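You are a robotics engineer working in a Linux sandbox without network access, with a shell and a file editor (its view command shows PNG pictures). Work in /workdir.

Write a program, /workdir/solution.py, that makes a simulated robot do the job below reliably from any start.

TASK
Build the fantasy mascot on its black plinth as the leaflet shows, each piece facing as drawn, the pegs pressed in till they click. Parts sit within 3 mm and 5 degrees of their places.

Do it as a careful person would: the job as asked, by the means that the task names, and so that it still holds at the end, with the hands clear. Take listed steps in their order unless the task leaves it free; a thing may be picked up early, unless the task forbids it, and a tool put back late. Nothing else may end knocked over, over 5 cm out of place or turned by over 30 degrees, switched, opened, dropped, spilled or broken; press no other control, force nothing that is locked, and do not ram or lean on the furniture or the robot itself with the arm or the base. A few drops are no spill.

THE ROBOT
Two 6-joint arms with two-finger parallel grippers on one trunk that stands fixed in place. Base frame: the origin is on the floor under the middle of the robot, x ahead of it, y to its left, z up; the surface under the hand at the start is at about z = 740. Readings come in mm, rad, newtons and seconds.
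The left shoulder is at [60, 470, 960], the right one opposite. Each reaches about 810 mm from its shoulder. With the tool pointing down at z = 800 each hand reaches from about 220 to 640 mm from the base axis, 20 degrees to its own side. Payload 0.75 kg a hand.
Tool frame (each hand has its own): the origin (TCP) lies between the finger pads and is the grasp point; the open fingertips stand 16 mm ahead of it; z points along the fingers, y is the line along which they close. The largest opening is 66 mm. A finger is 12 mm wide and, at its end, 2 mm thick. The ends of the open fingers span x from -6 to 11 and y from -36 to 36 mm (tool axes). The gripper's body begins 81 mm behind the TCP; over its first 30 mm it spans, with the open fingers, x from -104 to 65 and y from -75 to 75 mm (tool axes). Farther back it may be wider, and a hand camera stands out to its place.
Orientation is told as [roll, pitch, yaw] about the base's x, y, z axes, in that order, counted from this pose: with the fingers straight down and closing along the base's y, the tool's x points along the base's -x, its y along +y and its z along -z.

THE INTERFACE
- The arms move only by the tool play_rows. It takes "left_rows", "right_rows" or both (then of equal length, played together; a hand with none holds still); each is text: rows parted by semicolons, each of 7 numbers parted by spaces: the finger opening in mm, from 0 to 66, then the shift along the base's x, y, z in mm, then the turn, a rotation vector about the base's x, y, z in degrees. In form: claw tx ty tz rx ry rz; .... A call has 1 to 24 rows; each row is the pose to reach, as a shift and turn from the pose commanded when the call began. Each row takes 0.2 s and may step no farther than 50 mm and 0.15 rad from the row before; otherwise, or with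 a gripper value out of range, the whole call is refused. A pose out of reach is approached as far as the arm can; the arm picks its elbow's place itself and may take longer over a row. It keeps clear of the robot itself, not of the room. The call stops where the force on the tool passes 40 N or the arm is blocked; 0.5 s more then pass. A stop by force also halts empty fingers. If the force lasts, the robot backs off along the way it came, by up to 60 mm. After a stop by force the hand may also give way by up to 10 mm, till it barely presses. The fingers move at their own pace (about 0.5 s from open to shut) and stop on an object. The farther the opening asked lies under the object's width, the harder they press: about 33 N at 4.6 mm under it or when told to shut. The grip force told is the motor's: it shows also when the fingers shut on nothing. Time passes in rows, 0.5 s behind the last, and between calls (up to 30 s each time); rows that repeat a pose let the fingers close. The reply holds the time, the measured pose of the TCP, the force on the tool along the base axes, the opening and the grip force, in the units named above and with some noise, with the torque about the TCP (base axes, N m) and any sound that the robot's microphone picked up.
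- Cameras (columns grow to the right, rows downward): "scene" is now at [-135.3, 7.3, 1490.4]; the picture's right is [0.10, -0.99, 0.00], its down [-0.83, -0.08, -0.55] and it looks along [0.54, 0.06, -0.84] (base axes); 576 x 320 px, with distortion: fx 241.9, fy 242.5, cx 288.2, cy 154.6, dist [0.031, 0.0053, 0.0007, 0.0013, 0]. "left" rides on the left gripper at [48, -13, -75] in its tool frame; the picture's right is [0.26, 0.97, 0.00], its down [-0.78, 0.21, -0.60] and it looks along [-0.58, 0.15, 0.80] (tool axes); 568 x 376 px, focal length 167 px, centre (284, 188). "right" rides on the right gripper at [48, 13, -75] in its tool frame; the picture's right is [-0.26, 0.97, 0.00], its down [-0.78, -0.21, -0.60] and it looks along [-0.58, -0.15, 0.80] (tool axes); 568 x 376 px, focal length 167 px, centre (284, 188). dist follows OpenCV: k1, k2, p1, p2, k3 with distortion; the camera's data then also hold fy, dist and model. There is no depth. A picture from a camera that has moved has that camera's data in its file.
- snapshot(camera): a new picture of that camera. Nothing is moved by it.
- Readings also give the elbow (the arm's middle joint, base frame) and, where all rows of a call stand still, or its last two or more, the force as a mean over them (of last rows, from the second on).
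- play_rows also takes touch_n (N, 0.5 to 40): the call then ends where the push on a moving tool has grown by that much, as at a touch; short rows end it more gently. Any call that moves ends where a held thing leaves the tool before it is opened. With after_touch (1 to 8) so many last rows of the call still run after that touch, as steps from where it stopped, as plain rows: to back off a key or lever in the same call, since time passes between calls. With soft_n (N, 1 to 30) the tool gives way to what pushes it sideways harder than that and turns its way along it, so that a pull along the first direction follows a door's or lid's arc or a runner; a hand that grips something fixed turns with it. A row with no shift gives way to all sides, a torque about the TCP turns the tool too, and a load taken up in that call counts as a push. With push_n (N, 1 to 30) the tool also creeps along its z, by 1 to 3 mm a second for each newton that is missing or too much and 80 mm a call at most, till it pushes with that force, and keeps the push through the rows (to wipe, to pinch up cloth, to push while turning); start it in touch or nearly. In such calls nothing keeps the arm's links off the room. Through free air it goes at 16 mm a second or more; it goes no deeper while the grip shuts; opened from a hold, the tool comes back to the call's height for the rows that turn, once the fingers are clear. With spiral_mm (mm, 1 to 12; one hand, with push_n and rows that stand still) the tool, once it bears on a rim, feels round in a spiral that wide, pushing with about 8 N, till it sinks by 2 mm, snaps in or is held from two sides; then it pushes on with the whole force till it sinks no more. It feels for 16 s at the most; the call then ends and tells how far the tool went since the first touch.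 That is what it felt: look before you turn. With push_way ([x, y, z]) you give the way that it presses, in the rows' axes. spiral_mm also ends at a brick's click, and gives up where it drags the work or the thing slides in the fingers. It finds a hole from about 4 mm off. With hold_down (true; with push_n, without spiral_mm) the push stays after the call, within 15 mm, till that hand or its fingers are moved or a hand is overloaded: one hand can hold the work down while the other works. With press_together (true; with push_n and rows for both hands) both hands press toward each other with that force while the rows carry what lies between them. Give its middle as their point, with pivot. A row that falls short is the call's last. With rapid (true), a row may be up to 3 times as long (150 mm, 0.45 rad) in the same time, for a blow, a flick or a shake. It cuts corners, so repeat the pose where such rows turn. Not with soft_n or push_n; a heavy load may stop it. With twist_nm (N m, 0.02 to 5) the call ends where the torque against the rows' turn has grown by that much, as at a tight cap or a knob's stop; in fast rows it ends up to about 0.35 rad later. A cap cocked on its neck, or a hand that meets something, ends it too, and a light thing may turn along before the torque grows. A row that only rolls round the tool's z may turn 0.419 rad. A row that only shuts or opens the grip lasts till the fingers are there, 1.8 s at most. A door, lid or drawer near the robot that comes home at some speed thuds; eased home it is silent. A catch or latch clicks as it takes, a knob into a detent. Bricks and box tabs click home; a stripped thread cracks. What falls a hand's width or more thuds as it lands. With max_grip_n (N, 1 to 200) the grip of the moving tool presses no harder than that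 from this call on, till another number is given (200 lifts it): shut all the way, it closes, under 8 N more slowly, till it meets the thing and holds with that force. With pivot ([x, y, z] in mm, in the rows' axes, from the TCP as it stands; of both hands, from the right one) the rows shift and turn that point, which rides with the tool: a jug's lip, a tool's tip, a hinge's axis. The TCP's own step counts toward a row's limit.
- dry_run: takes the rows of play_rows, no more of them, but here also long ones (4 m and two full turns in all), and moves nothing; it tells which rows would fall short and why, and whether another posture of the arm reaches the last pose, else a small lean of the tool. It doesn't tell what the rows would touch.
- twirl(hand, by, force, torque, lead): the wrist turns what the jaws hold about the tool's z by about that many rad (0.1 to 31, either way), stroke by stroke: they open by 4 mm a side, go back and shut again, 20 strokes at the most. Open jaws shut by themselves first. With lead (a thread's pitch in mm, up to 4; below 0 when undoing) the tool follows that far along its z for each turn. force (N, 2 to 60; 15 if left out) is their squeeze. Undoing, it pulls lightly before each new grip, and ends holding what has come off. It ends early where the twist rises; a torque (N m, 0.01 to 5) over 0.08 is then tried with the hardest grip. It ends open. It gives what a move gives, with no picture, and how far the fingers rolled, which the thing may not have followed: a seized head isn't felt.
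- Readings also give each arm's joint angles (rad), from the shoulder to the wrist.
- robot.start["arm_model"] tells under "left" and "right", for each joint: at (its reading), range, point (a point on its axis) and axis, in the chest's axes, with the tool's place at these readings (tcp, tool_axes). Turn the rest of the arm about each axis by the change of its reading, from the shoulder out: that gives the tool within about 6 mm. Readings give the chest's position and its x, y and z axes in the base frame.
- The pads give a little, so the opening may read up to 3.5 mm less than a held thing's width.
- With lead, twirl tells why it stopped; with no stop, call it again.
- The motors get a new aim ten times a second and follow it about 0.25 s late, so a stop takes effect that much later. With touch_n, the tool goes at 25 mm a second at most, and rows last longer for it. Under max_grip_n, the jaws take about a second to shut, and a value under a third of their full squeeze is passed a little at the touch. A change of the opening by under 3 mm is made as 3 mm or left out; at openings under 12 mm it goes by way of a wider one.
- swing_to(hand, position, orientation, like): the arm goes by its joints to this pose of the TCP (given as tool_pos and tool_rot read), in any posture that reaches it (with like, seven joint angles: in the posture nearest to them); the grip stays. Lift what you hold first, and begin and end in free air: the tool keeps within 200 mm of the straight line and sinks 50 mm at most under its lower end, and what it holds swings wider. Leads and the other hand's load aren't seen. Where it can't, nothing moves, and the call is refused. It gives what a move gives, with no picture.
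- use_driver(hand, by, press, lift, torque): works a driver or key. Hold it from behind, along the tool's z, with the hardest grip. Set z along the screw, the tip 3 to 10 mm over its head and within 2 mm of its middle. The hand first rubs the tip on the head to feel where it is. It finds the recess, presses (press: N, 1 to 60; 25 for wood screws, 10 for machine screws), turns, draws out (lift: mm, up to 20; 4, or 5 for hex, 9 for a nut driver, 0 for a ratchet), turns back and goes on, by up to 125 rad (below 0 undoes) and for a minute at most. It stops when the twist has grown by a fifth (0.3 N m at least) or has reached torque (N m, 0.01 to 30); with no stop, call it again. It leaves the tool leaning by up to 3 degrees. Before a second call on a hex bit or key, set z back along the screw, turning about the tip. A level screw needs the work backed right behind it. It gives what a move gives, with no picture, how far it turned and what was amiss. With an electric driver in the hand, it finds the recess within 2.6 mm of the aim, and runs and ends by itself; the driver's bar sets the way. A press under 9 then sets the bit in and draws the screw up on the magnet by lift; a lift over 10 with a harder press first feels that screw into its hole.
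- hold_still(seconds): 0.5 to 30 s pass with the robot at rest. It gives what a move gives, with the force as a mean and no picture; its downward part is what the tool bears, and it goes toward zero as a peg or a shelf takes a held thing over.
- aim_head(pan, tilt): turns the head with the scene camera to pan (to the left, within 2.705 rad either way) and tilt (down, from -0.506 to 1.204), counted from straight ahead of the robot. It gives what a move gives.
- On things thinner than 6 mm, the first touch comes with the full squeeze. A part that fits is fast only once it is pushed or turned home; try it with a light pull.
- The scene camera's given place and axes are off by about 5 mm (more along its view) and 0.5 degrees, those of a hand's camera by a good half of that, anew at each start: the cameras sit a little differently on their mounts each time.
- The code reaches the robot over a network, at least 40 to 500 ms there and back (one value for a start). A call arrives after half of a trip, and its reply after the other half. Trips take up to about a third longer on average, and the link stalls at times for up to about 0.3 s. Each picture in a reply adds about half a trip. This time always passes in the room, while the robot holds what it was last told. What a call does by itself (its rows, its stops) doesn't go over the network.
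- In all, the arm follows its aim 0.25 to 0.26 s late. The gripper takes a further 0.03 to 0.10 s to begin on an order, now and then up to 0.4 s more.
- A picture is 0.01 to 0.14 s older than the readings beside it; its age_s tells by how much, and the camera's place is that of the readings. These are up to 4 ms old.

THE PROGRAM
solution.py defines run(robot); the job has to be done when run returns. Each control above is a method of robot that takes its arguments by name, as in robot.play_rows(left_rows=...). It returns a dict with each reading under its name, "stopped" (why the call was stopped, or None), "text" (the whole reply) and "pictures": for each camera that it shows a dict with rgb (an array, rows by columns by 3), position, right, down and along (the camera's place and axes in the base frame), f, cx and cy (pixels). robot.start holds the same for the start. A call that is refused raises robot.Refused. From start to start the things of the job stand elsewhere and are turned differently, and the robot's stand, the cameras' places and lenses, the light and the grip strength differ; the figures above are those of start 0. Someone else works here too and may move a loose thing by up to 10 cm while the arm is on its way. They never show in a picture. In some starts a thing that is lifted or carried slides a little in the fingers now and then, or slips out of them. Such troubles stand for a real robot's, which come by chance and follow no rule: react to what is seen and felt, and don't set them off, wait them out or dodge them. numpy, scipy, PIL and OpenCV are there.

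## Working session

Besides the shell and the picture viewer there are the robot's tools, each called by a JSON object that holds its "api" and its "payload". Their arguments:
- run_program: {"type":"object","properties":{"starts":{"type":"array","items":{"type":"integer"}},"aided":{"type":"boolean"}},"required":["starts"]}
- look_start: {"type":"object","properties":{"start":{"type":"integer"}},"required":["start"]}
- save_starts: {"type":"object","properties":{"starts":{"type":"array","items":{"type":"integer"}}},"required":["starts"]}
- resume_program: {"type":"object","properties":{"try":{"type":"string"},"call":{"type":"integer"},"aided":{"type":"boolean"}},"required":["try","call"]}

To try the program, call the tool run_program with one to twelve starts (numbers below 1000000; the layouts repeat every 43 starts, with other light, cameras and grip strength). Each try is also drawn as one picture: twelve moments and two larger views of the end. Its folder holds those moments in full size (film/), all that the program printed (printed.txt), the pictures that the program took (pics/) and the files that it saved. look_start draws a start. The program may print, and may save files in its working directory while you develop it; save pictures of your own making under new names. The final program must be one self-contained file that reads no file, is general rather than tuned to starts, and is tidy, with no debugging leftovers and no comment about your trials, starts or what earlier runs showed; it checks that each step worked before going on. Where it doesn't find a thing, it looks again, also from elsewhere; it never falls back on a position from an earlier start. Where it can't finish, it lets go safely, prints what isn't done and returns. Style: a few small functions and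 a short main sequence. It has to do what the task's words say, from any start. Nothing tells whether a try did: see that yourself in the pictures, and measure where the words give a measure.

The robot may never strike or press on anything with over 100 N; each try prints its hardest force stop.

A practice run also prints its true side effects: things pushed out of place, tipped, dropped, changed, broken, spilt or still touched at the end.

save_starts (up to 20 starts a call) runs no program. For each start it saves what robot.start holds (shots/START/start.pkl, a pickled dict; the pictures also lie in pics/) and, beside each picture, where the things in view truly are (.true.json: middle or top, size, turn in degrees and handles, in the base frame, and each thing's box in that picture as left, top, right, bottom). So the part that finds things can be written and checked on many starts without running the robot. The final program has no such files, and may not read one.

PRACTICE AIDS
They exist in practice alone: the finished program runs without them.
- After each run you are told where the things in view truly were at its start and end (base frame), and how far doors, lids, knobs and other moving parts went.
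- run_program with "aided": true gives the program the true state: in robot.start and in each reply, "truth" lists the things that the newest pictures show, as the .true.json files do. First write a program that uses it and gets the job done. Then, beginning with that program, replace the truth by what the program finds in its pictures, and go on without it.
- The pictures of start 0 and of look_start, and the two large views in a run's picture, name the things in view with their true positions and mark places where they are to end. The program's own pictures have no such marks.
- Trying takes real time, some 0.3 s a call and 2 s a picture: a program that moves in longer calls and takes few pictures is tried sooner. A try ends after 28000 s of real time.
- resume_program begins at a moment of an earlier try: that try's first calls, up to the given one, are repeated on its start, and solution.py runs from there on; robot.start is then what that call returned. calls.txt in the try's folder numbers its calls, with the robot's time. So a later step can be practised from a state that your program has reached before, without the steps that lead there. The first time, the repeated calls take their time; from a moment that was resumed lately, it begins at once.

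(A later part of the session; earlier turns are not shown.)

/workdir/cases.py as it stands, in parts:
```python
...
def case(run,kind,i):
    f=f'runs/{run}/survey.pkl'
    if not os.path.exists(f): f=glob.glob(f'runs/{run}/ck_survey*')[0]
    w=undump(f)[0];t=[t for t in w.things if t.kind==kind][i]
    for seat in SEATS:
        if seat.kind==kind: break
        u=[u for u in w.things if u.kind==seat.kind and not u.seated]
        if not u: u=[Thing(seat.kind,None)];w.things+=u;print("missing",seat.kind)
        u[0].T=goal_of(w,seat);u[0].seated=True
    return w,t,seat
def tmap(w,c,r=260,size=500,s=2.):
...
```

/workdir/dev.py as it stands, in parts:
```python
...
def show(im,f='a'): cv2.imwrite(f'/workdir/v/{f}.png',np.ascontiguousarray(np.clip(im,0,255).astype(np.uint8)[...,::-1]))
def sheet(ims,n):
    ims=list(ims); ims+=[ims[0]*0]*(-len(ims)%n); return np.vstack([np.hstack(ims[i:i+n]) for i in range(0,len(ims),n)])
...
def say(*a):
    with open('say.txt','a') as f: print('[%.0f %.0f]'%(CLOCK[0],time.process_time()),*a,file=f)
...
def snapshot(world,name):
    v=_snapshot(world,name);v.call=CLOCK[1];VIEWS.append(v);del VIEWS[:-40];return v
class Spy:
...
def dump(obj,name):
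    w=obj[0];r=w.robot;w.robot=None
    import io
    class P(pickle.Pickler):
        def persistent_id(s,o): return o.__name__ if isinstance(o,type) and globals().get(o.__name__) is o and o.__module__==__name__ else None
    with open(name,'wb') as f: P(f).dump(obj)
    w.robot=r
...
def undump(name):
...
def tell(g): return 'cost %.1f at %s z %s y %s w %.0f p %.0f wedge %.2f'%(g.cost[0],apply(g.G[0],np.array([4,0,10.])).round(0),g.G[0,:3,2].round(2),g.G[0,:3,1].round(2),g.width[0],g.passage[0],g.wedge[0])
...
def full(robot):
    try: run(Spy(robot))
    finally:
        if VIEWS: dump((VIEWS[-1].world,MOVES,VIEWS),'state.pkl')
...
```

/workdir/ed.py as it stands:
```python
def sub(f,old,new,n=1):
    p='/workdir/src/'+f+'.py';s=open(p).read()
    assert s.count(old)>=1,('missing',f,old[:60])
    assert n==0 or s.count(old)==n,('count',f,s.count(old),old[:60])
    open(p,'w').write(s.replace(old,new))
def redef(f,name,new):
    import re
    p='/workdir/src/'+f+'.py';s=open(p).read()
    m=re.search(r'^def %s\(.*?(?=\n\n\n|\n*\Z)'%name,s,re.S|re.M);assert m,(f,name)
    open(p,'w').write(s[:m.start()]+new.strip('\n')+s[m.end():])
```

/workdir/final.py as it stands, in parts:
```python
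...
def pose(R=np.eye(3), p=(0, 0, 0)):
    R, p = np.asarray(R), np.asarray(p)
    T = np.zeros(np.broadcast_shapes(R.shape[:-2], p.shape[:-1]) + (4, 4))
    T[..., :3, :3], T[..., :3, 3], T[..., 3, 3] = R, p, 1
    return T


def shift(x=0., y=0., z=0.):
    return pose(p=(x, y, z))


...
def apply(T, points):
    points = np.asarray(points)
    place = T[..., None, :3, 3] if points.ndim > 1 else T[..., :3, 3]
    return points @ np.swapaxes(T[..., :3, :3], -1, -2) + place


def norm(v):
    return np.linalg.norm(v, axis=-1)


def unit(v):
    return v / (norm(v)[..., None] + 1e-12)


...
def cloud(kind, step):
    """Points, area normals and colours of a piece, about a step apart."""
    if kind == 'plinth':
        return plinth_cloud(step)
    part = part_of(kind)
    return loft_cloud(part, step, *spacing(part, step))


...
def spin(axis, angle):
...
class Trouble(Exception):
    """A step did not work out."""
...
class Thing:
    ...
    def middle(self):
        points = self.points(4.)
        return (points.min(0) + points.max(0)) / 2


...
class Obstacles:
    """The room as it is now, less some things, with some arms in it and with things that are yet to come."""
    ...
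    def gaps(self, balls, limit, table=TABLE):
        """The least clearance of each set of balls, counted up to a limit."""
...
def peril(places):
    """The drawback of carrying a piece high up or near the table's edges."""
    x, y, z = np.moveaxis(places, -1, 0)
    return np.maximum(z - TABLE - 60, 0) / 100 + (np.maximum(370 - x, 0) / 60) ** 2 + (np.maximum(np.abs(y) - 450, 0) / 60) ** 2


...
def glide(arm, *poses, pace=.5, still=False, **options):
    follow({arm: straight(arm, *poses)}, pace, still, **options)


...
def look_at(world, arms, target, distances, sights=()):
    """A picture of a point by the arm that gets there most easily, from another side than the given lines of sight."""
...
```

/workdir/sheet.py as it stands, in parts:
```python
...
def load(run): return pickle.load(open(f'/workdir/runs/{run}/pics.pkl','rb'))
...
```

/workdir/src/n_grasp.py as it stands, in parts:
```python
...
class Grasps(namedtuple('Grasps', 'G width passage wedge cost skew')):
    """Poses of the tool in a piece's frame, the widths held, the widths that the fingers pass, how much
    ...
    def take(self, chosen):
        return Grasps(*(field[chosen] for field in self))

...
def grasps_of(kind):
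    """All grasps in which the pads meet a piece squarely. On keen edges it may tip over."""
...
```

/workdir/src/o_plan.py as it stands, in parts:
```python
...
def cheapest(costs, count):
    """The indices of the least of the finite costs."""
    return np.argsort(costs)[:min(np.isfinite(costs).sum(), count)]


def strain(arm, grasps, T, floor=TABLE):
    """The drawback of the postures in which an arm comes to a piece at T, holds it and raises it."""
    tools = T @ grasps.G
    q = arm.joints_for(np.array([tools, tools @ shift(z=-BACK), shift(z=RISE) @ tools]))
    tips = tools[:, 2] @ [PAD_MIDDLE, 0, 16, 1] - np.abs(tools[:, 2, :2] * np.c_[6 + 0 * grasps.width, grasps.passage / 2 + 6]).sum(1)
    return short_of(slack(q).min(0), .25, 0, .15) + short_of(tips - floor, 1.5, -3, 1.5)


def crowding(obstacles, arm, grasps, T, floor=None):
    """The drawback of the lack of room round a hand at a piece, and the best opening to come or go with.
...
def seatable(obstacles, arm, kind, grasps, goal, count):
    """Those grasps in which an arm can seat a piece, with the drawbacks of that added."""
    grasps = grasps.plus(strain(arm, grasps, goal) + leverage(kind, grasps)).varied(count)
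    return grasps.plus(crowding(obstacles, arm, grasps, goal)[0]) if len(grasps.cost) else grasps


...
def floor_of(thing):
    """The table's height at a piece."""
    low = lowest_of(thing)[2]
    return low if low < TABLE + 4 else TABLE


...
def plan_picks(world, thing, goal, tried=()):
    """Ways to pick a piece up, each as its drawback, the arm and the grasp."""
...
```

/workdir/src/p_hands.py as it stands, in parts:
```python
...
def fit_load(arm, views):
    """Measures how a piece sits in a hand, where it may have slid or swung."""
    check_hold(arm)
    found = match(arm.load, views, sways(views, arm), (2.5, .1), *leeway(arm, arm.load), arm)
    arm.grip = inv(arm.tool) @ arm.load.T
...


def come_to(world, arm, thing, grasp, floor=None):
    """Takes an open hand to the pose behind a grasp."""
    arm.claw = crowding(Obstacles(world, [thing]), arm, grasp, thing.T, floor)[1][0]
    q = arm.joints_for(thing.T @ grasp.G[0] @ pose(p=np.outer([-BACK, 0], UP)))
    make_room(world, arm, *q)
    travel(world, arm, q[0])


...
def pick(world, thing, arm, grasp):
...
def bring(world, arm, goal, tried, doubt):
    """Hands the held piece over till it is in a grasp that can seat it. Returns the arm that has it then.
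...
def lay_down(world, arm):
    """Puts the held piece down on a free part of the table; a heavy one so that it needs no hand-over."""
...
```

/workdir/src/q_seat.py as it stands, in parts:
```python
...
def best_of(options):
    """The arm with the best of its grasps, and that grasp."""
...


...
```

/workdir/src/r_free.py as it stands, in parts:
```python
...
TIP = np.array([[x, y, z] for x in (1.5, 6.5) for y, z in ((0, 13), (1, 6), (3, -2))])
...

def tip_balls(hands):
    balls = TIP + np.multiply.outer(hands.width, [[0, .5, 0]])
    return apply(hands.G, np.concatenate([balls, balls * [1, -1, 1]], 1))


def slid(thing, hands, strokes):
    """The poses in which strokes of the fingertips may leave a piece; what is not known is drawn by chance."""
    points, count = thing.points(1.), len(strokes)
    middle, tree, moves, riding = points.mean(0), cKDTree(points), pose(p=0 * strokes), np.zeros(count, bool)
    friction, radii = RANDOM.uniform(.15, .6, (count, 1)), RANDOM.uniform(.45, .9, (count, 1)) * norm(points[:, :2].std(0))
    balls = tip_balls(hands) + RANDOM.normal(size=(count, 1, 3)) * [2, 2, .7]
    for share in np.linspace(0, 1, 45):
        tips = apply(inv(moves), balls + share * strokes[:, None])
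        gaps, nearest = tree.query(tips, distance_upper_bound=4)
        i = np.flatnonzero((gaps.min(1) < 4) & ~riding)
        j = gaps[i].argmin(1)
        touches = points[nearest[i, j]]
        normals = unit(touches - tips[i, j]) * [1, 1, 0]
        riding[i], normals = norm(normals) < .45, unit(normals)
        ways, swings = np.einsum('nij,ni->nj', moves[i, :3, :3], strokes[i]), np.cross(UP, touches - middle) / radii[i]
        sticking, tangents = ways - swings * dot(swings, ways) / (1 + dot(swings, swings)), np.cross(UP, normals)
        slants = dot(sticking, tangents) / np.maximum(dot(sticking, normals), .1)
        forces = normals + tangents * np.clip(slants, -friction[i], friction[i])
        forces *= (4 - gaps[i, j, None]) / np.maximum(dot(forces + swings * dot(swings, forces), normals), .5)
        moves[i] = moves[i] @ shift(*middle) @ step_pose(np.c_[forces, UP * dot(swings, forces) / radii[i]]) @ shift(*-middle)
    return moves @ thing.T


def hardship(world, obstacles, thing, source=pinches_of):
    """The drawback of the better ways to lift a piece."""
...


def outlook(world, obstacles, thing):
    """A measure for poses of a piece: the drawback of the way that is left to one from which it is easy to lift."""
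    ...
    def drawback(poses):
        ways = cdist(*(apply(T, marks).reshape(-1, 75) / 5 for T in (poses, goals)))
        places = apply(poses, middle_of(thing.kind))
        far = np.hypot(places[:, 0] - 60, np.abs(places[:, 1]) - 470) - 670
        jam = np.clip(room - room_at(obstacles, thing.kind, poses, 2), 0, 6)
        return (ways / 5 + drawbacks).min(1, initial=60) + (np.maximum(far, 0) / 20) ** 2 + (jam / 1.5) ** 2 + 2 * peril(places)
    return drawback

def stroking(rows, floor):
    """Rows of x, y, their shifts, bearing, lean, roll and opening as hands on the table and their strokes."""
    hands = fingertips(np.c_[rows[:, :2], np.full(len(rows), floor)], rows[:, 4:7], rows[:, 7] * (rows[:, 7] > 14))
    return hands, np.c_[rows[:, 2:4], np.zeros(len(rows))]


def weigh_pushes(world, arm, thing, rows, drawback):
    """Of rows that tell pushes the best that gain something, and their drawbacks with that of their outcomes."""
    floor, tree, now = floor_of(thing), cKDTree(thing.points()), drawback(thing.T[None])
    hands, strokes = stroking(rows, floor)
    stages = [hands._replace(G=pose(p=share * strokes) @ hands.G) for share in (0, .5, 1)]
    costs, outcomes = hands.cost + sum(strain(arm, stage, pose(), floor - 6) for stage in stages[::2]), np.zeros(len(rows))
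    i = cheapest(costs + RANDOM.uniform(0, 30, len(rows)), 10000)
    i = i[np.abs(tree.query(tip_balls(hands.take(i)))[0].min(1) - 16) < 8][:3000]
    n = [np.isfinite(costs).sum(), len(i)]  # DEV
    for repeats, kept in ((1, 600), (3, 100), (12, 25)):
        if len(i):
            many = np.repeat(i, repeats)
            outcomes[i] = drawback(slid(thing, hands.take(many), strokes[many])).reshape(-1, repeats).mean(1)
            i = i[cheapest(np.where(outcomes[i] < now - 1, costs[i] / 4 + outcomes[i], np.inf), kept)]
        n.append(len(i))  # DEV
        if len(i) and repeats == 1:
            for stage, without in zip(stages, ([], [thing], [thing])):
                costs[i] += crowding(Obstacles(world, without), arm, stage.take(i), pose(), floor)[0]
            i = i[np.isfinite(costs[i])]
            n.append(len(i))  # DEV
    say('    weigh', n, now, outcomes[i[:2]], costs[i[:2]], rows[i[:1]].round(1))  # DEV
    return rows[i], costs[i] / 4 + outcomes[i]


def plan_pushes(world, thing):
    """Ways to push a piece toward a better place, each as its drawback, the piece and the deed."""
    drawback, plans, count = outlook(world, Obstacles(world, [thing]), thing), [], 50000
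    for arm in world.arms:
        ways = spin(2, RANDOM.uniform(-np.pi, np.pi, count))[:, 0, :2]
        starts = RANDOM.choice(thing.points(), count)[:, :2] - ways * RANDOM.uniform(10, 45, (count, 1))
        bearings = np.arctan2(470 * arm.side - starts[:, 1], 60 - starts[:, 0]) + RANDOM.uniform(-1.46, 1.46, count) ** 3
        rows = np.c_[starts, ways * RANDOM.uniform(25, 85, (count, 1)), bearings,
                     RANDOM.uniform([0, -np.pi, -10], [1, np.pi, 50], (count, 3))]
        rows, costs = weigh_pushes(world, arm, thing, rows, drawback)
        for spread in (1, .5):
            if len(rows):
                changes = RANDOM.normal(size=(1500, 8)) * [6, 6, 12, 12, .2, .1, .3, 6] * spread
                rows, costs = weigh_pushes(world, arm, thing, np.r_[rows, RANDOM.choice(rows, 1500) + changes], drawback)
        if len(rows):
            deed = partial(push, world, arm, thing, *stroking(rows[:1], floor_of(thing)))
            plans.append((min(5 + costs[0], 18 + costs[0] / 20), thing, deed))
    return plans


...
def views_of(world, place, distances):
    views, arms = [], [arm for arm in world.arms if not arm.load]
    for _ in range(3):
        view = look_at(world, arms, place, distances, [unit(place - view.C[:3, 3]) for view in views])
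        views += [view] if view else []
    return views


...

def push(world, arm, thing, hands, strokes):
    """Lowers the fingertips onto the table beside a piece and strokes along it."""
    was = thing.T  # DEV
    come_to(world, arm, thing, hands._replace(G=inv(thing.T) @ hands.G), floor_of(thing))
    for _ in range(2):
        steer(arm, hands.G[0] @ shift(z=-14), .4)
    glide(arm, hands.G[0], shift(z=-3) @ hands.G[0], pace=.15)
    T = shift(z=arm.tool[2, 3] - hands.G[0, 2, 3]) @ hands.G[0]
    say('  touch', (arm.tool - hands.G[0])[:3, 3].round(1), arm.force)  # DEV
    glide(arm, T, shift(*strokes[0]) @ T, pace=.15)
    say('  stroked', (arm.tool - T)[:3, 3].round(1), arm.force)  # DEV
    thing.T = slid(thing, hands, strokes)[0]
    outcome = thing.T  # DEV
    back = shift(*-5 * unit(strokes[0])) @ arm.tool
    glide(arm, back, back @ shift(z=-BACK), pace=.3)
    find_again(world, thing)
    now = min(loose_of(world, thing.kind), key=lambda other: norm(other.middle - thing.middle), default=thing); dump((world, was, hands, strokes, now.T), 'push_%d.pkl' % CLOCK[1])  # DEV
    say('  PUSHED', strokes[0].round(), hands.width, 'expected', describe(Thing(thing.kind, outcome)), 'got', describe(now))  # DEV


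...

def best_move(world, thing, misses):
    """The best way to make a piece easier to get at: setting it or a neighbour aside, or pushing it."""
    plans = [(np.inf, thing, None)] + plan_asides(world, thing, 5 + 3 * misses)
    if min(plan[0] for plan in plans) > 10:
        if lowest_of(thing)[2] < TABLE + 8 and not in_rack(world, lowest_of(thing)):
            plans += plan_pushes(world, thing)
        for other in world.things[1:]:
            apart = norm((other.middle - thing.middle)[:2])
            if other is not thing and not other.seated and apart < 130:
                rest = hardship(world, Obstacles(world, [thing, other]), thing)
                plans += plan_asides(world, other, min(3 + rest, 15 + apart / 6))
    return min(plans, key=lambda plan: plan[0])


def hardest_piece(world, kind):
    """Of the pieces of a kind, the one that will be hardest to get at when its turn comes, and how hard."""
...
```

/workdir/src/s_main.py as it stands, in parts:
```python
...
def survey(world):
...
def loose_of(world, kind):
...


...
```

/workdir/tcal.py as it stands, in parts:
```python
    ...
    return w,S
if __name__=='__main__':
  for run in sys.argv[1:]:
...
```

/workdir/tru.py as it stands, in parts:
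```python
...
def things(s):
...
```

View /workdir/v/a.png

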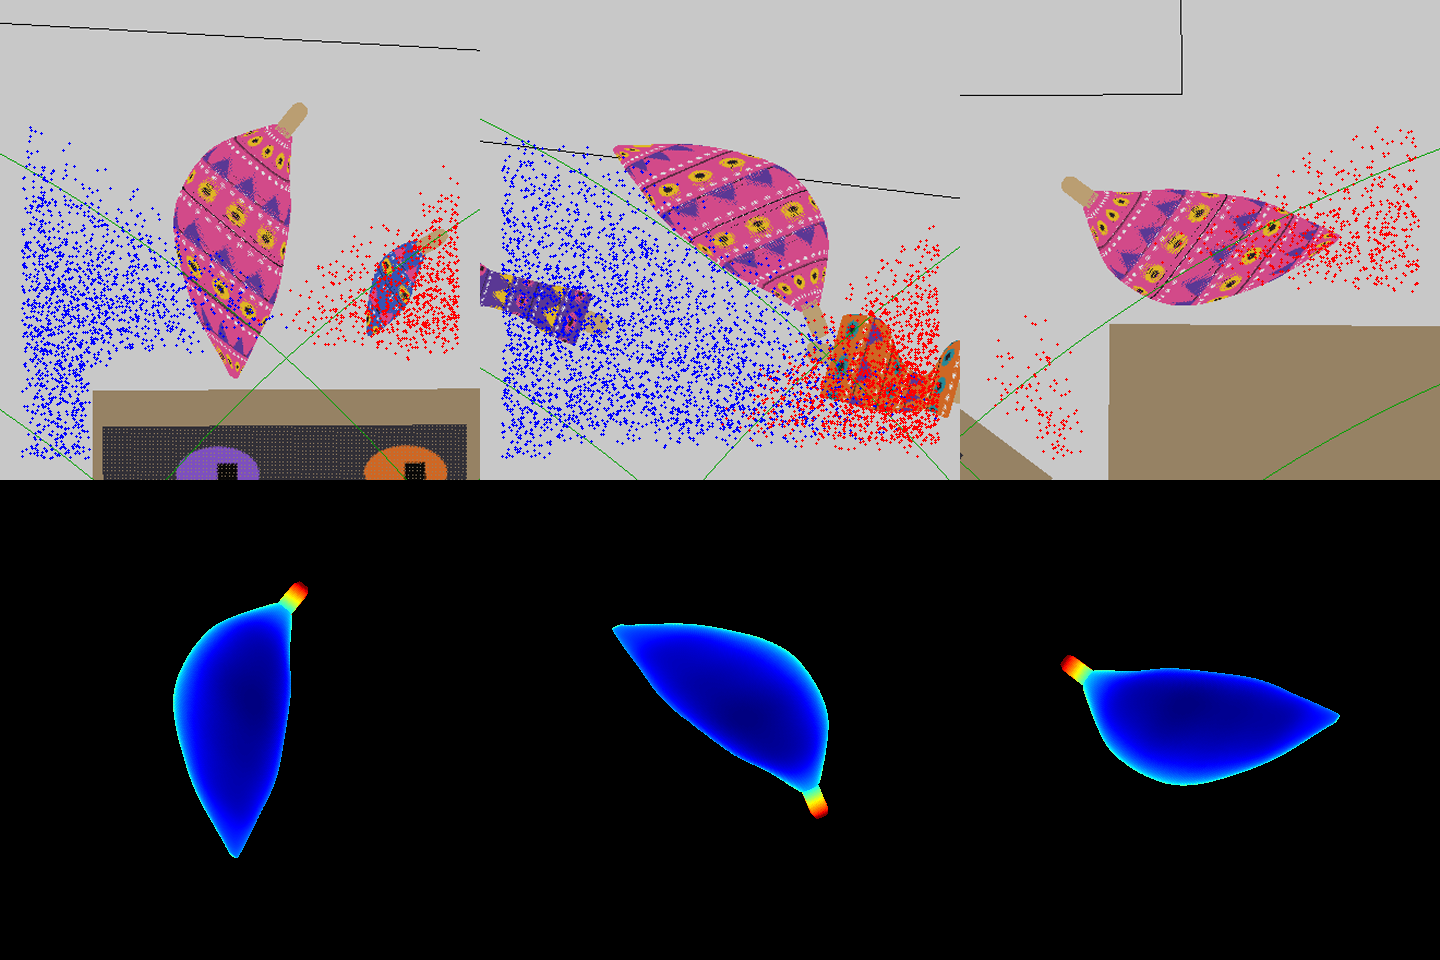

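```bash
cd /workdir && cp bak/src_ctx14a/n_grasp.py bak/src_ctx14a/q_seat.py src/ && cat > e.py <<'E'
from ed import *
redef('r_free','tip_balls','''
def pushers(arm, openings):
    """The middles of the balls that stand for a hand's fingertips and for what it holds, in the tool's frame."""
    balls = TIP + np.multiply.outer(openings, [[0, .5, 0]])
    parts = [balls, balls * [1, -1, 1]]
    if arm.load:
        points, normals = cloud(arm.load.kind, 2.)[:2]
        points = points - 3.5 * unit(normals)
        points = points[np.unique(np.floor(points / [7, 7, 8] + .5), axis=0, return_index=True)[1]]
        parts.append(np.tile(apply(arm.grip, points), (len(openings), 1, 1)))
    return np.concatenate(parts, 1)


def stroking(arm, rows, floor):
    """Rows of x, y, their shifts, bearing, lean, roll and opening as hands on the table, their balls and their strokes."""
    R = spin(2, rows[:, 4]) @ spin(1, rows[:, 5]) @ DOWN @ spin(2, rows[:, 6])
    openings = np.full(len(rows), arm.opening) if arm.load else rows[:, 7] * (rows[:, 7] > 14)
    balls = apply(pose(R), pushers(arm, openings))
    balls = np.take_along_axis(balls, balls[..., 2:].argsort(1), 1)
    places = np.c_[rows[:, :2] - balls[:, :12, :2].mean(1), floor + 4 - balls[:, 0, 2]]
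    hands = Grasps(pose(R, places), openings, 0 * openings, 0 * openings, 3 - 3 * np.cos(rows[:, 5]), 0 * places)
    return hands, balls + places[:, None], np.c_[rows[:, 2:4], np.zeros(len(rows))]
''')
s=open('src/r_free.py').read()
a=s.index('def stroking(rows, floor)');b=s.index('def weigh_pushes(');open('src/r_free.py','w').write(s[:a]+s[b:])
sub('r_free','def slid(thing, hands, strokes):\n    """The poses in which strokes of the fingertips may leave','def slid(thing, balls, strokes):\n    """The poses in which strokes of balls may leave')
sub('r_free',"balls = tip_balls(hands) + RANDOM","balls = balls[:, :16] + RANDOM")
redef('r_free','weigh_pushes','''
def weigh_pushes(world, arm, thing, rows, drawback):
    """Of rows that tell pushes the best that gain something, and their drawbacks with that of their outcomes."""
    floor, now = floor_of(thing), drawback(thing.T[None])
    before, after = Obstacles(world, [arm.load]), Obstacles(world, [arm.load, thing])
    hands, balls, strokes = stroking(arm, rows, floor)
    stages = [hands._replace(G=pose(p=share * strokes) @ hands.G) for share in (0, .5, 1)]
    costs, outcomes = hands.cost + sum(strain(arm, stage, pose(), floor - 6) for stage in stages[::2]), np.zeros(len(rows))
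    i = cheapest(costs + RANDOM.uniform(0, 30, len(rows)), 12000)
    n = [np.isfinite(costs).sum()]  # DEV
    for obstacles, moves in ((before, 0 * strokes), (after, strokes), (after, strokes / 2), (before, -15 * hands.G[:, :3, 2])):
        moved = balls[i] + moves[i, None]
        i = i[obstacles.gaps(np.concatenate([moved, np.full_like(moved[..., :1], 4)], 2), 3, 0) > 2]
    i = i[:3000]
    n.append(len(i))  # DEV
    for repeats, kept in ((1, 600), (3, 100), (12, 25)):
        if len(i):
            many = np.repeat(i, repeats)
            outcomes[i] = drawback(slid(thing, balls[many], strokes[many])).reshape(-1, repeats).mean(1)
            i = i[cheapest(np.where(outcomes[i] < now - 1, costs[i] / 4 + outcomes[i], np.inf), kept)]
        n.append(len(i))  # DEV
        if len(i) and repeats == 1:
            for stage, obstacles in zip(stages, (before, after, after)):
                costs[i] += crowding(obstacles, arm, stage.take(i), pose(), floor)[0]
            i = i[np.isfinite(costs[i])]
            n.append(len(i))  # DEV
    say('    weigh', arm.name, np.array(n), now, outcomes[i[:2]], costs[i[:2]], rows[i[:1]].round(1))  # DEV
    return rows[i], costs[i] / 4 + outcomes[i]
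''')
redef('r_free','plan_pushes','''
def plan_pushes(world, thing, arms):
    """Ways to push a piece toward a better place, each as its drawback, the piece and the deed."""
    drawback, plans, count = outlook(world, Obstacles(world, [thing, arms[0].load]), thing), [], 50000
    for arm in arms:
        ways = spin(2, RANDOM.uniform(-np.pi, np.pi, count))[:, 0, :2]
        starts = RANDOM.choice(thing.points(), count)[:, :2] - ways * RANDOM.uniform(10, 45, (count, 1))
        bearings = np.arctan2(470 * arm.side - starts[:, 1], 60 - starts[:, 0]) + RANDOM.uniform(-1.46, 1.46, count) ** 3
        rows = np.c_[starts, ways * RANDOM.uniform(25, 85, (count, 1)), bearings,
                     RANDOM.uniform([0, -np.pi, -10], [1, np.pi, 50], (count, 3))]
        rows, costs = weigh_pushes(world, arm, thing, rows, drawback)
        for spread in (1, .5):
            if len(rows):
                changes = RANDOM.normal(size=(1500, 8)) * [6, 6, 12, 12, .2, .1, .3, 6] * spread
                rows, costs = weigh_pushes(world, arm, thing, np.r_[rows, RANDOM.choice(rows, 1500) + changes], drawback)
        if len(rows):
            deed = partial(push, world, arm, thing, *stroking(arm, rows[:1], floor_of(thing)))
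            plans.append((min(5 + costs[0], 18 + costs[0] / 20), thing, deed))
    return plans
''')
sub('r_free',"""    views, arms = [], [arm for arm in world.arms if not arm.load]
    for _ in range(3):
        view = look_at(world, arms, place, distances, [unit(place - view.C[:3, 3]) for view in views])
""","""    views, free = [], [arm for arm in world.arms if not arm.load]
    for _ in range(3):
        sights = [unit(place - view.C[:3, 3]) for view in views]
        view = look_at(world, free, place, distances, sights) or look_at(world, world.arms, place, distances, sights)
""")
sub('r_free',"def push(world, arm, thing, hands, strokes):\n    \"\"\"Lowers the fingertips onto","def push(world, arm, thing, hands, balls, strokes):\n    \"\"\"Lowers the fingertips, or what they hold, onto")
sub('r_free',"slid(thing, hands, strokes)[0]","slid(thing, balls, strokes)[0]")
sub('r_free',"dump((world, was, hands, strokes, now.T)","dump((world, was, balls, strokes, now.T)")
sub('r_free',"""    glide(arm, back, back @ shift(z=-BACK), pace=.3)
""","""    glide(arm, back, back @ shift(z=-BACK), pace=.3)
    if arm.load:
        fit_load(arm, [snapshot(world, arm.name)])
""")
sub('p_hands',"""    arm.claw = crowding(Obstacles(world, [thing]), arm, grasp, thing.T, floor)[1][0]
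""","""    if not arm.load:
        arm.claw = crowding(Obstacles(world, [thing]), arm, grasp, thing.T, floor)[1][0]
""")
sub('p_hands',"Takes an open hand to","Takes a hand to")
sub('r_free',"def best_move(",'''def remoteness(places):
    """How far places are from the nearer shoulder."""
    return np.hypot(places[..., 0] - 60, np.abs(places[..., 1]) - 470)


def rake(world, arm, thing, leg, grasp, goal):
    """Draws a piece nearer with a leg that is held by its upper end."""
    pick(world, leg, arm, grasp)
    arm = bring(world, arm, goal, [], 0)
    for _ in range(6):
        thing = min(loose_of(world, thing.kind), key=lambda other: norm(other.middle - thing.middle), default=thing)
        plans = plan_pushes(world, thing, [arm]) if remoteness(thing.middle) > 630 else []
        if not plans:
            break
        plans[0][2]()
    lay_down(world, arm)


def plan_rakes(world, thing, drawback):
    """Ways to get a leg into a grasp that reaches far toward a piece, each as its drawback, the piece and the deed."""
    shoulder = np.array([60, np.copysign(470, thing.middle[1]), TABLE + 15])
    out = unit((thing.middle - shoulder) * [1, 1, 0])
    goal = pose(spin(2, np.arctan2(-out[1], -out[0])) @ spin(1, .95), shoulder + 765 * out)
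    return [(drawback + cost / 10, thing, partial(rake, world, arm, thing, leg, grasp, goal))
            for leg in loose_of(world, 'front leg') + loose_of(world, 'hind leg') if leg is not thing
            for cost, arm, grasp, _ in plan_picks(world, leg, goal)[:1] if cost < 25]


def best_move(''')
sub('r_free',"far = np.hypot(places[:, 0] - 60, np.abs(places[:, 1]) - 470) - 670\n        jam","jam")
sub('r_free',"""        return (ways / 5 + drawbacks).min(1, initial=60) + (np.maximum(far, 0) / 20) ** 2 + (jam / 1.5) ** 2 + 2 * peril(places)""",
"""        far = np.maximum(remoteness(places) - 660, 0)
        return (ways / 5 + drawbacks).min(1, initial=60) + (far / 20) ** 2 + (jam / 1.5) ** 2 + 2 * peril(places)""")
sub('r_free',"""            plans += plan_pushes(world, thing)
""","""            plans += plan_pushes(world, thing, world.arms)
            plans += plan_rakes(world, thing, 14 + misses) if remoteness(thing.middle) > 675 else []
""")
sub('r_free',"15 + apart / 6","11 + apart / 6")
E
python3 e.py; cat > t4.py <<'E'
from cases import *
import dev
dev.say=lambda *a:print('    ',*a)
def draw(w,c0,deed,size):
    im=tmap(w,c0,130,size);P=lambda p:tuple(np.round(np.array([c0[1]-p[1],c0[0]-p[0]])*size/260+size/2).astype(int).tolist())
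    if deed and deed.func is push:
        _,arm,t,hands,balls,strokes=deed.args
        for b in balls[0]: cv2.circle(im,P(b),2,(0,0,0),1)
        cv2.arrowedLine(im,P(balls[0,0]),P(balls[0,0]+strokes[0]),(255,0,0),2)
        t.T=slid(t,balls,strokes)[0]
    return im
def simulate(w,t,n=6,size=260):
    ims=[];c0=t.middle
    while len(ims)<n:
        t0=time.time();t,h=hardest_piece(w,t.kind);cost,who,deed=best_move(w,t,0) if h>7 else (99,t,None)
        print('  hardship %.1f best %.1f'%(h,cost),deed and(deed.func.__name__,deed.args[1].name,who.kind),'%.0f s'%(time.time()-t0),flush=True)
        if cost>h: deed=None
        if deed and deed.func is rake:
            _,arm,_,leg,grasp,goal=deed.args
            o={a:seatable(Obstacles(w,[leg]),a,leg.kind,grasps_of(leg.kind),goal,100) for a in w.arms};arm,g=best_of(o);print('   rake',leg.kind,arm.name,tell(g))
            arm.load,arm.grip,arm.opening=leg,inv(g.G[0]),g.width[0];leg.T=shift(0,0,300)@leg.T
            for _ in range(6):
                t0=time.time();p=plan_pushes(w,t,[arm]) if remoteness(t.middle)>630 else []
                if not p: break
                ims.append(draw(w,c0,p[0][2],size));print('   raked to',remoteness(t.middle).round(),'%.0f s'%(time.time()-t0),flush=True)
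            arm.load=None;w.things.remove(leg);continue
        ims.append(draw(w,c0,deed,size))
        if not deed or deed.func is set_aside and who is t: break
        if deed.func is set_aside: w.things.remove(who)
    return (ims+[ims[0]*0]*n)[:n]
if __name__=='__main__':
  ims=[]
  for a in sys.argv[2:]:
    run,k=a.split(':');k=k.replace('_',' ')
    w=undump(f'runs/{run}/survey.pkl')[0];print(run,k);ims+=simulate(w,hardest_piece(w,k)[0])
    show(sheet(ims,6),sys.argv[1])
E
(timeout 560 python3 t4.py a 045_start98:right_wing 045_start98:left_ear 045_start91:right_horn > o1.txt 2>&1 &) ; timeout 560 python3 t4.py b 045_start111:right_wing 045_start102:right_wing 045_start102:right_ear  > o2.txt 2>&1; while pgrep -f t4.py >/dev/null; do sleep 2; done; cat o1.txt o2.txt | awk '/weigh/{l=$0;next}{if(l)print l;l="";print}' | cut -c1-190
```

```text
045_start98 right wing
         weigh right [88  1  0  0  0] [39.874] [] [] []
  hardship 30.0 best 14.6 ('rake', 'right', 'right wing') 9 s
   rake hind leg left cost 3.5 at [-1.  0. 70.] z [ 0.26  0.   -0.97] y [ 0. -1.  0.] w 8 p 8 wedge 2.39
         weigh left [1202  984  600  600  100   25] [39.187] [21.469 22.121] [2.539 1.814] [[627.2 -15.6 -26.1  92.    2.4   0.6  -2.5  42.9]]
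   raked to 670.0 16 s
         weigh left [1362 1130  493  485  100   25] [15.325] [13.871 13.854] [0.481 0.574] [[671.  130.2 -30.6 -12.9   2.6   0.4   2.8  19.3]]
   raked to 668.0 10 s
         weigh right [0 0 0 0 0] [13.878] [] [] []
  hardship 12.4 best 17.2 ('set_aside', 'left', 'right wing') 3 s
045_start98 left ear
         weigh right [937 781 422 373 100  25] [12.823] [11.233 11.355] [3.302 3.137] [[590.4 -68.4   0.5  30.7  -2.4   0.6  -2.6   0.7]]
  hardship 30.0 best 14.6 ('rake', 'left', 'left ear') 8 s
   rake front leg right cost 3.4 at [-1.  0. 70.] z [ 0.26  0.   -0.97] y [ 0. -1.  0.] w 8 p 8 wedge 1.79
         weigh right [1474 1268  600  600  100   25] [14.518] [7.133 7.131] [0.495 0.621] [[601.1 -17.4  32.9 -77.8  -2.7   0.5  -2.6  33.1]]
   raked to 674.0 11 s
         weigh right [1408 1036  491  490  100   25] [8.452] [6.266 6.336] [0.614 0.342] [[622.8 -37.3 -15.8 -32.8  -2.6   0.6   2.7  50.8]]
   raked to 656.0 10 s
         weigh right [1357  845  352  352  100   25] [7.206] [5.185 5.37 ] [0.523 0.133] [[ 584.3 -115.8    2.9   33.4   -3.4    0.4    1.6  -16.2]]
   raked to 668.0 8 s
         weigh right [11841  2503     7     7     1     0] [6.123] [] [] []
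  hardship 15.8 best 9.7 ('set_aside', 'right', 'left ear') 0 s
045_start91 right horn
         weigh right [11348   692    19     0     0     0] [12.859] [] [] []
  hardship 30.0 best 23.7 ('set_aside', 'right', 'right wing') 18 s
         weigh right [11277   712    11     4     0     0] [9.543] [] [] []
  hardship 30.0 best 25.9 ('set_aside', 'right', 'right horn') 12 s
045_start111 right wing
         weigh right [1901  432    0    0    0] [36.974] [] [] []
  hardship 30.0 best 14.6 ('rake', 'left', 'right wing') 8 s
   rake hind leg right cost 3.5 at [-1.  0. 70.] z [ 0.26  0.   -0.97] y [ 0. -1.  0.] w 8 p 8 wedge 2.39
         weigh right [1241 1020  600  599  100   25] [32.983] [25.635 25.485] [1.617 2.394] [[665.3 -42.7  12.7 -98.6  -2.1   0.9  -0.4  -3.9]]
   raked to 689.0 16 s
         weigh right [1402 1299  600  600  100   25] [18.391] [14.555 14.702] [1.36  0.997] [[ 714.2 -110.8   15.4  -51.7   -2.4    0.7   -2.7   34.1]]
   raked to 680.0 16 s
         weigh right [1298 1279  372  372  100   25] [18.482] [17.156 17.088] [1.042 1.329] [[ 733.2 -230.1  -32.3   17.8   -2.5    0.7   -0.1   26.7]]
   raked to 676.0 12 s
         weigh right [8388  169    0    0    0] [14.292] [] [] []
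  hardship 14.9 best 14.6 ('rake', 'left', 'right wing') 7 s
   rake front leg right cost 3.5 at [-1.  0. 70.] z [ 0.26  0.   -0.97] y [ 0. -1.  0.] w 8 p 8 wedge 1.79
         weigh right [8315  175    0    0    0] [15.316] [] [] []
  hardship 14.9 best 14.7 ('rake', 'left', 'right wing') 6 s
   rake front leg right cost 3.5 at [-1.  0. 70.] z [ 0.26  0.   -0.97] y [ 0. -1.  0.] w 8 p 8 wedge 1.79
         weigh right [8250  159    0    0    0] [14.753] [] [] []
  hardship 14.9 best 14.9 ('rake', 'left', 'right wing') 4 s
045_start102 right wing
         weigh right [5 0 0 0 0] [24.697] [] [] []
  hardship 30.0 best 14.7 ('rake', 'right', 'right wing') 8 s
   rake front leg left cost 3.5 at [-1.  0. 70.] z [ 0.26  0.   -0.97] y [ 0. -1.  0.] w 8 p 8 wedge 1.79
         weigh left [1104  747  600  599  100   25] [22.917] [14.263 14.446] [2.323 3.344] [[644.5  -7.5 -42.   45.1   2.    0.8   1.9  32. ]]
   raked to 704.0 9 s
         weigh left [1262  795  600  600  100   25] [17.661] [13.179 13.054] [0.874 1.475] [[656.9 107.2 -21.  -42.    2.5   0.5   0.7   1. ]]
   raked to 708.0 10 s
         weigh left [1162  898  600  591  100   25] [13.2] [4.56  4.962] [1.756 1.727] [[640.7   2.3 -29.   20.8   2.9   0.7  -2.1  -2.1]]
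   raked to 681.0 13 s
         weigh left [1334 1094  526  526  100   25] [4.382] [2.826 2.807] [0.773 0.913] [[625.8  18.1 -43.4  18.2   2.7   0.6  -2.2  36.7]]
   raked to 676.0 11 s
         weigh left [9816 1058    0    0    0] [2.958] [] [] []
  hardship 30.0 best 6.6 ('set_aside', 'left', 'right wing') 0 s
045_start102 right ear
         weigh right [16168   930     0     0     0] [11.725] [] [] []
  hardship 30.0 best 14.9 ('set_aside', 'right', 'right ear') 3 s
```

```bash
cd /workdir && python3 -c "
import cv2,numpy as np
cv2.imwrite('v/c.png',np.vstack([cv2.imread('v/a.png'),cv2.imread('v/b.png')])[:1300])"
```

```text
(no output)
```

View /workdir/v/c.png

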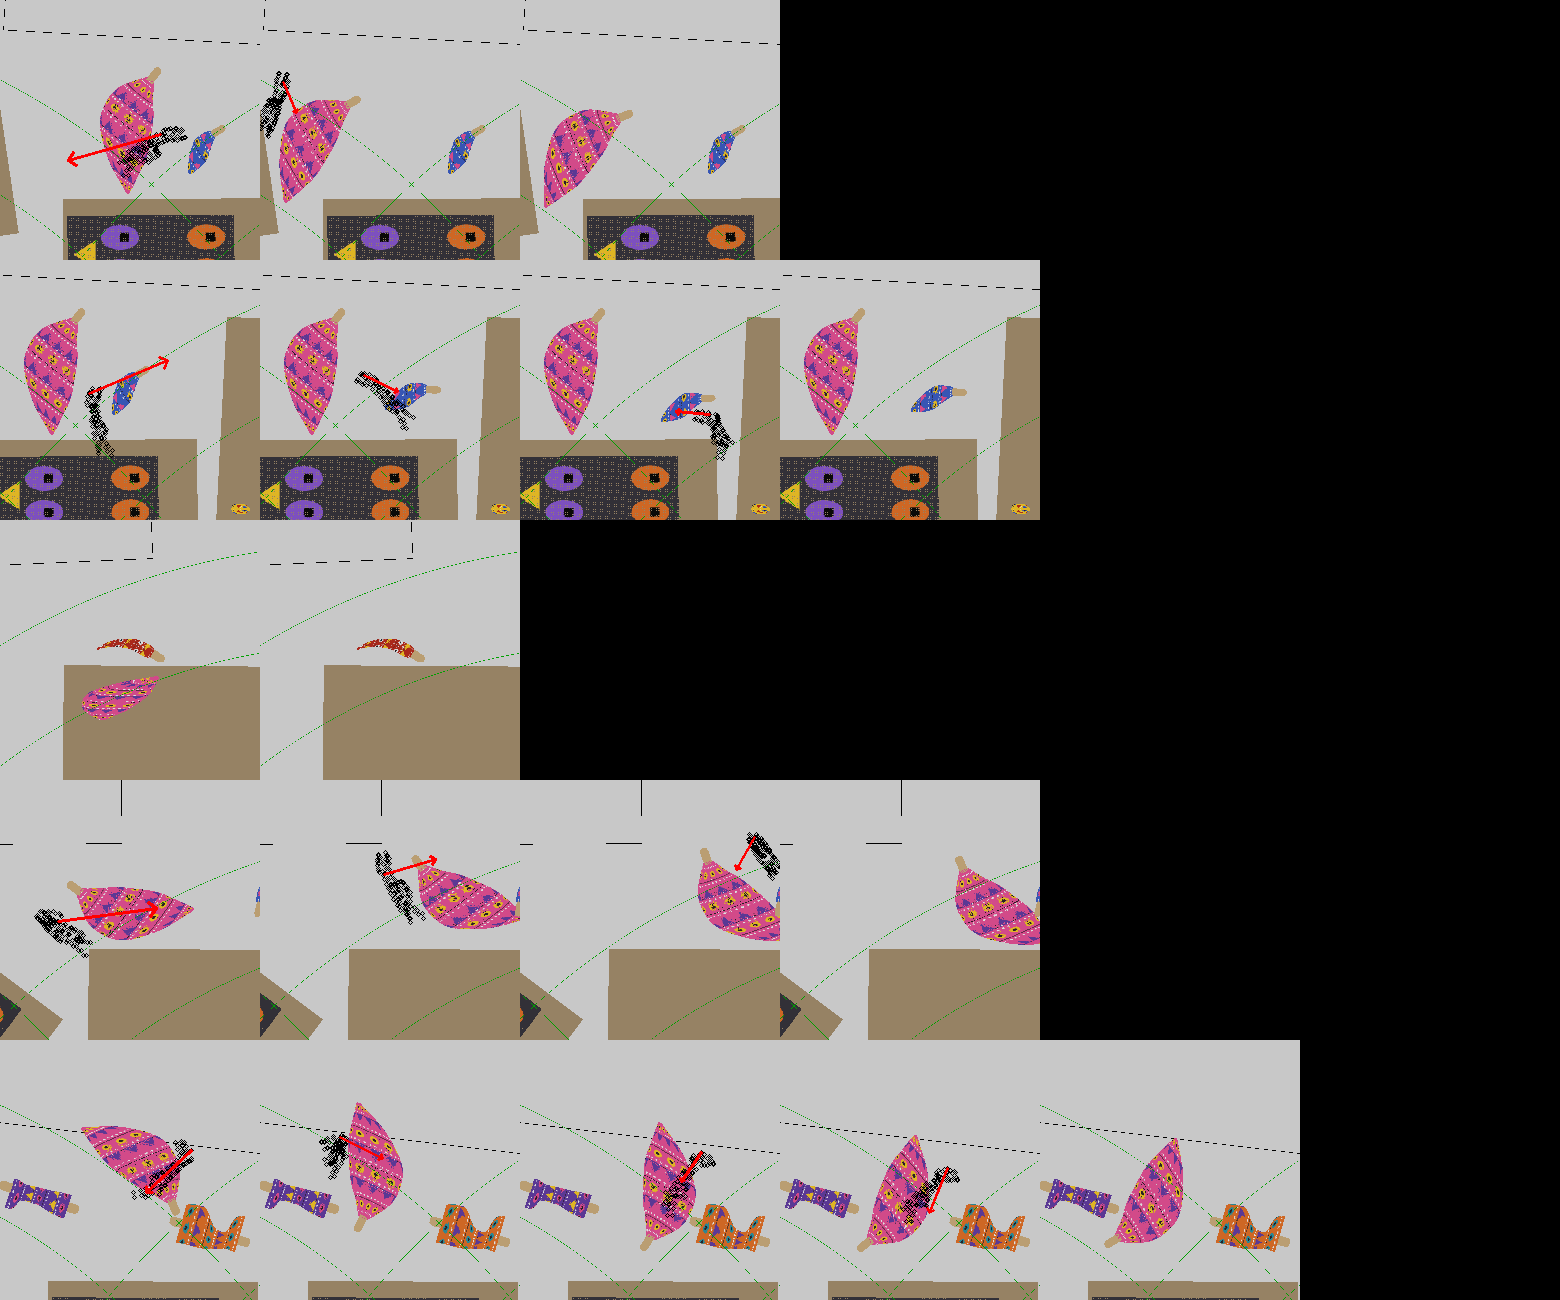

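```bash
cd /workdir && cat > e.py <<'E'
from ed import *
redef('r_free','weigh_pushes','''
def weigh_pushes(world, arm, thing, rows, drawback):
    """The best of rows that tell pushes, their drawbacks, and by how much they are likely to lessen that of the piece."""
    floor, now = floor_of(thing), drawback(thing.T[None])
    before, after = Obstacles(world, [arm.load]), Obstacles(world, [arm.load, thing])
    hands, balls, strokes = stroking(arm, rows, floor)
    stages = [hands._replace(G=pose(p=share * strokes) @ hands.G) for share in (0, .5, 1)]
    costs, gains = hands.cost + sum(strain(arm, stage, pose(), floor - 6) for stage in stages[::2]), np.zeros(len(rows))
    i = cheapest(costs + RANDOM.uniform(0, 30, len(rows)), 20000)
    n = [np.isfinite(costs).sum()]  # DEV
    for obstacles, moves in ((before, 0 * strokes), (after, strokes), (after, strokes / 2), (before, -15 * hands.G[:, :3, 2])):
        moved = balls[i] + moves[i, None]
        i = i[obstacles.gaps(np.concatenate([moved, np.full_like(moved[..., :1], 4)], 2), 2, 0) > .5]
    i = i[:3000]
    n.append(len(i))  # DEV
    for repeats, kept in ((1, 600), (3, 100), (12, 25)):
        if len(i):
            many = np.repeat(i, repeats)
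            ends = slid(thing, balls[many], strokes[many])
            found = now - drawback(ends) - 5 * (norm(ends[:, :3, 3] - thing.T[:3, 3]) < 3)
            gains[i] = np.maximum(found, found / 2).reshape(-1, repeats).mean(1)
            i = i[cheapest(costs[i] / 5 - gains[i], kept)]
        if len(i) and repeats == 1:
            for stage, obstacles in zip(stages, (before, after, after)):
                costs[i] += crowding(obstacles, arm, stage.take(i), pose(), floor)[0]
            i = i[np.isfinite(costs[i])]
            n.append(len(i))  # DEV
    say('    weigh', arm.name, np.array(n), now, gains[i[:2]], costs[i[:2]], rows[i[:1]].round(1))  # DEV
    return rows[i], now + costs[i] / 5 - gains[i], gains[i]
''')
sub('r_free',"""        rows, costs = weigh_pushes(world, arm, thing, rows, drawback)
        for spread in (1, .5):""","""        rows, costs, gains = weigh_pushes(world, arm, thing, rows, drawback)
        for spread in (1, .6, .3):""")
sub('r_free',"""                rows, costs = weigh_pushes(world, arm, thing, np.r_[rows, RANDOM.choice(rows, 1500) + changes], drawback)
        if len(rows):
            deed = partial(push, world, arm, thing, *stroking(arm, rows[:1], floor_of(thing)))
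            plans.append((min(5 + costs[0], 18 + costs[0] / 20), thing, deed))""","""                rows, costs, gains = weigh_pushes(world, arm, thing, np.r_[rows, RANDOM.choice(rows, 1500) + changes], drawback)
        for i in np.flatnonzero(gains > 1)[:1]:
            deed = partial(push, world, arm, thing, *stroking(arm, rows[[i]], floor_of(thing)))
            plans.append((min(5 + costs[i], 18 + costs[i] / 20), thing, deed))""")
redef('r_free','rake','''
def rake(world, arm, thing, leg, grasp, goal):
    """Draws a piece nearer with a leg that is held by its upper end."""
    pick(world, leg, arm, grasp)
    arm = bring(world, arm, goal, [], 0)
    for count in range(7):
        thing = min(loose_of(world, thing.kind), key=lambda other: norm(other.middle - thing.middle), default=thing)
        wanted = hardship(world, Obstacles(world, [thing, leg]), thing) > 4
        plans = plan_pushes(world, thing, [arm]) if wanted else []
        if not plans:
            break
        plans[0][2]()
    lay_down(world, arm)
    if not count:
        raise Trouble('there is no way to draw the %s nearer' % thing.kind)
''')
sub('r_free',"14 + misses)","14 + 2 * misses)")
E
python3 e.py; sed -i 's/if remoteness(t.middle)>630 else/if hardship(w,Obstacles(w,[t,leg]),t)>4 else/' t4.py
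(timeout 560 python3 t4.py a 045_start91:right_horn 045_start102:right_ear 045_start102:right_horn > o1.txt 2>&1 &) ; timeout 560 python3 t4.py b 045_start111:right_wing 045_start111:right_horn > o2.txt 2>&1; while pgrep -f t4.py >/dev/null; do sleep 2; done; cat o1.txt o2.txt | awk '/weigh/{l=$0;next}{if(l)print l;l="";print}' | cut -c1-190;python3 -c "
import cv2,numpy as np
cv2.imwrite('v/c.png',np.vstack([cv2.imread('v/a.png'),cv2.imread('v/b.png')])[:1300])"
```

```text
045_start91 right horn
         weigh right [11458   918     0] [11.941] [] [] []
  hardship 30.0 best 23.7 ('set_aside', 'right', 'right wing') 27 s
         weigh right [1326 1213  556] [9.56] [3.419 2.994] [15.51  14.559] [[ 648.8 -229.2   13.4  -27.9   -2.3    0.3    0.3    9.3]]
  hardship 30.0 best 14.2 ('push', 'right', 'right horn') 19 s
  hardship 5.8 best 99.0 None 0 s
045_start102 right ear
         weigh right [1524 1504  600] [11.901] [0.803 0.794] [0.99  1.027] [[ 600.3 -147.8    4.   -22.5   -2.     0.6   -2.3   11.7]]
  hardship 30.0 best 13.5 ('set_aside', 'right', 'right ear') 14 s
045_start102 right horn
         weigh right [1522 1522  600] [4.949] [-2.5 -2.5] [0. 0.] [[ 299.6 -233.9   20.6   11.9   -0.5    0.     0.9    9.1]]
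  hardship 11.5 best 14.8 ('set_aside', 'right', 'spine') 40 s
045_start111 right wing
         weigh right [1341 1336  596] [36.974] [0.358 0.365] [4.07  4.192] [[ 686.8 -176.3  -14.6   -0.2   -2.8    0.6    0.6   14. ]]
  hardship 30.0 best 14.6 ('rake', 'left', 'right wing') 29 s
   rake hind leg right cost 3.5 at [-1.  0. 70.] z [ 0.26  0.   -0.97] y [ 0. -1.  0.] w 8 p 8 wedge 2.39
         weigh right [1495 1396  600] [37.37] [8.442 8.107] [1.238 1.053] [[665.4 -58.6  33.9 -91.2  -2.4   0.6   2.3  39. ]]
   raked to 682.0 27 s
         weigh right [1425 1396  600] [17.905] [1.186 1.347] [2.31  3.169] [[ 707.1 -248.7   -8.9   23.6   -2.7    0.7    2.8   42. ]]
  hardship 15.3 best 14.6 ('rake', 'left', 'right wing') 22 s
   rake front leg right cost 3.5 at [-1.  0. 70.] z [ 0.26  0.   -0.97] y [ 0. -1.  0.] w 8 p 8 wedge 1.79
         weigh right [1374 1373  597] [15.352] [1.068 0.983] [4.641 4.574] [[ 673.4 -144.7    2.4  -21.4   -2.3    0.7    2.2    8.6]]
  hardship 15.3 best 14.7 ('rake', 'left', 'right wing') 21 s
   rake front leg right cost 3.5 at [-1.  0. 70.] z [ 0.26  0.   -0.97] y [ 0. -1.  0.] w 8 p 8 wedge 1.79
         weigh right [1492 1351  600] [15.944] [2.046 1.794] [0.418 0.327] [[ 672.  -124.1   -5.9  -44.9   -2.8    0.5   -3.2   42.5]]
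   raked to 680.0 18 s
         weigh right [1415 1232  600] [23.117] [2.898 2.407] [2.463 2.252] [[ 691.  -231.9   -7.7   17.2   -2.7    0.6   -0.5    6.1]]
  hardship 12.6 best 14.9 ('rake', 'left', 'right wing') 22 s
045_start111 right horn
         weigh right [1394 1131  579] [4.019] [1.403 1.702] [4.01  5.565] [[ 653.1 -272.7  -55.9  -67.7   -2.6    0.3   -2.9  -11.1]]
  hardship 30.0 best 8.4 ('push', 'right', 'right horn') 32 s
  hardship 1.5 best 99.0 None 0 s
```

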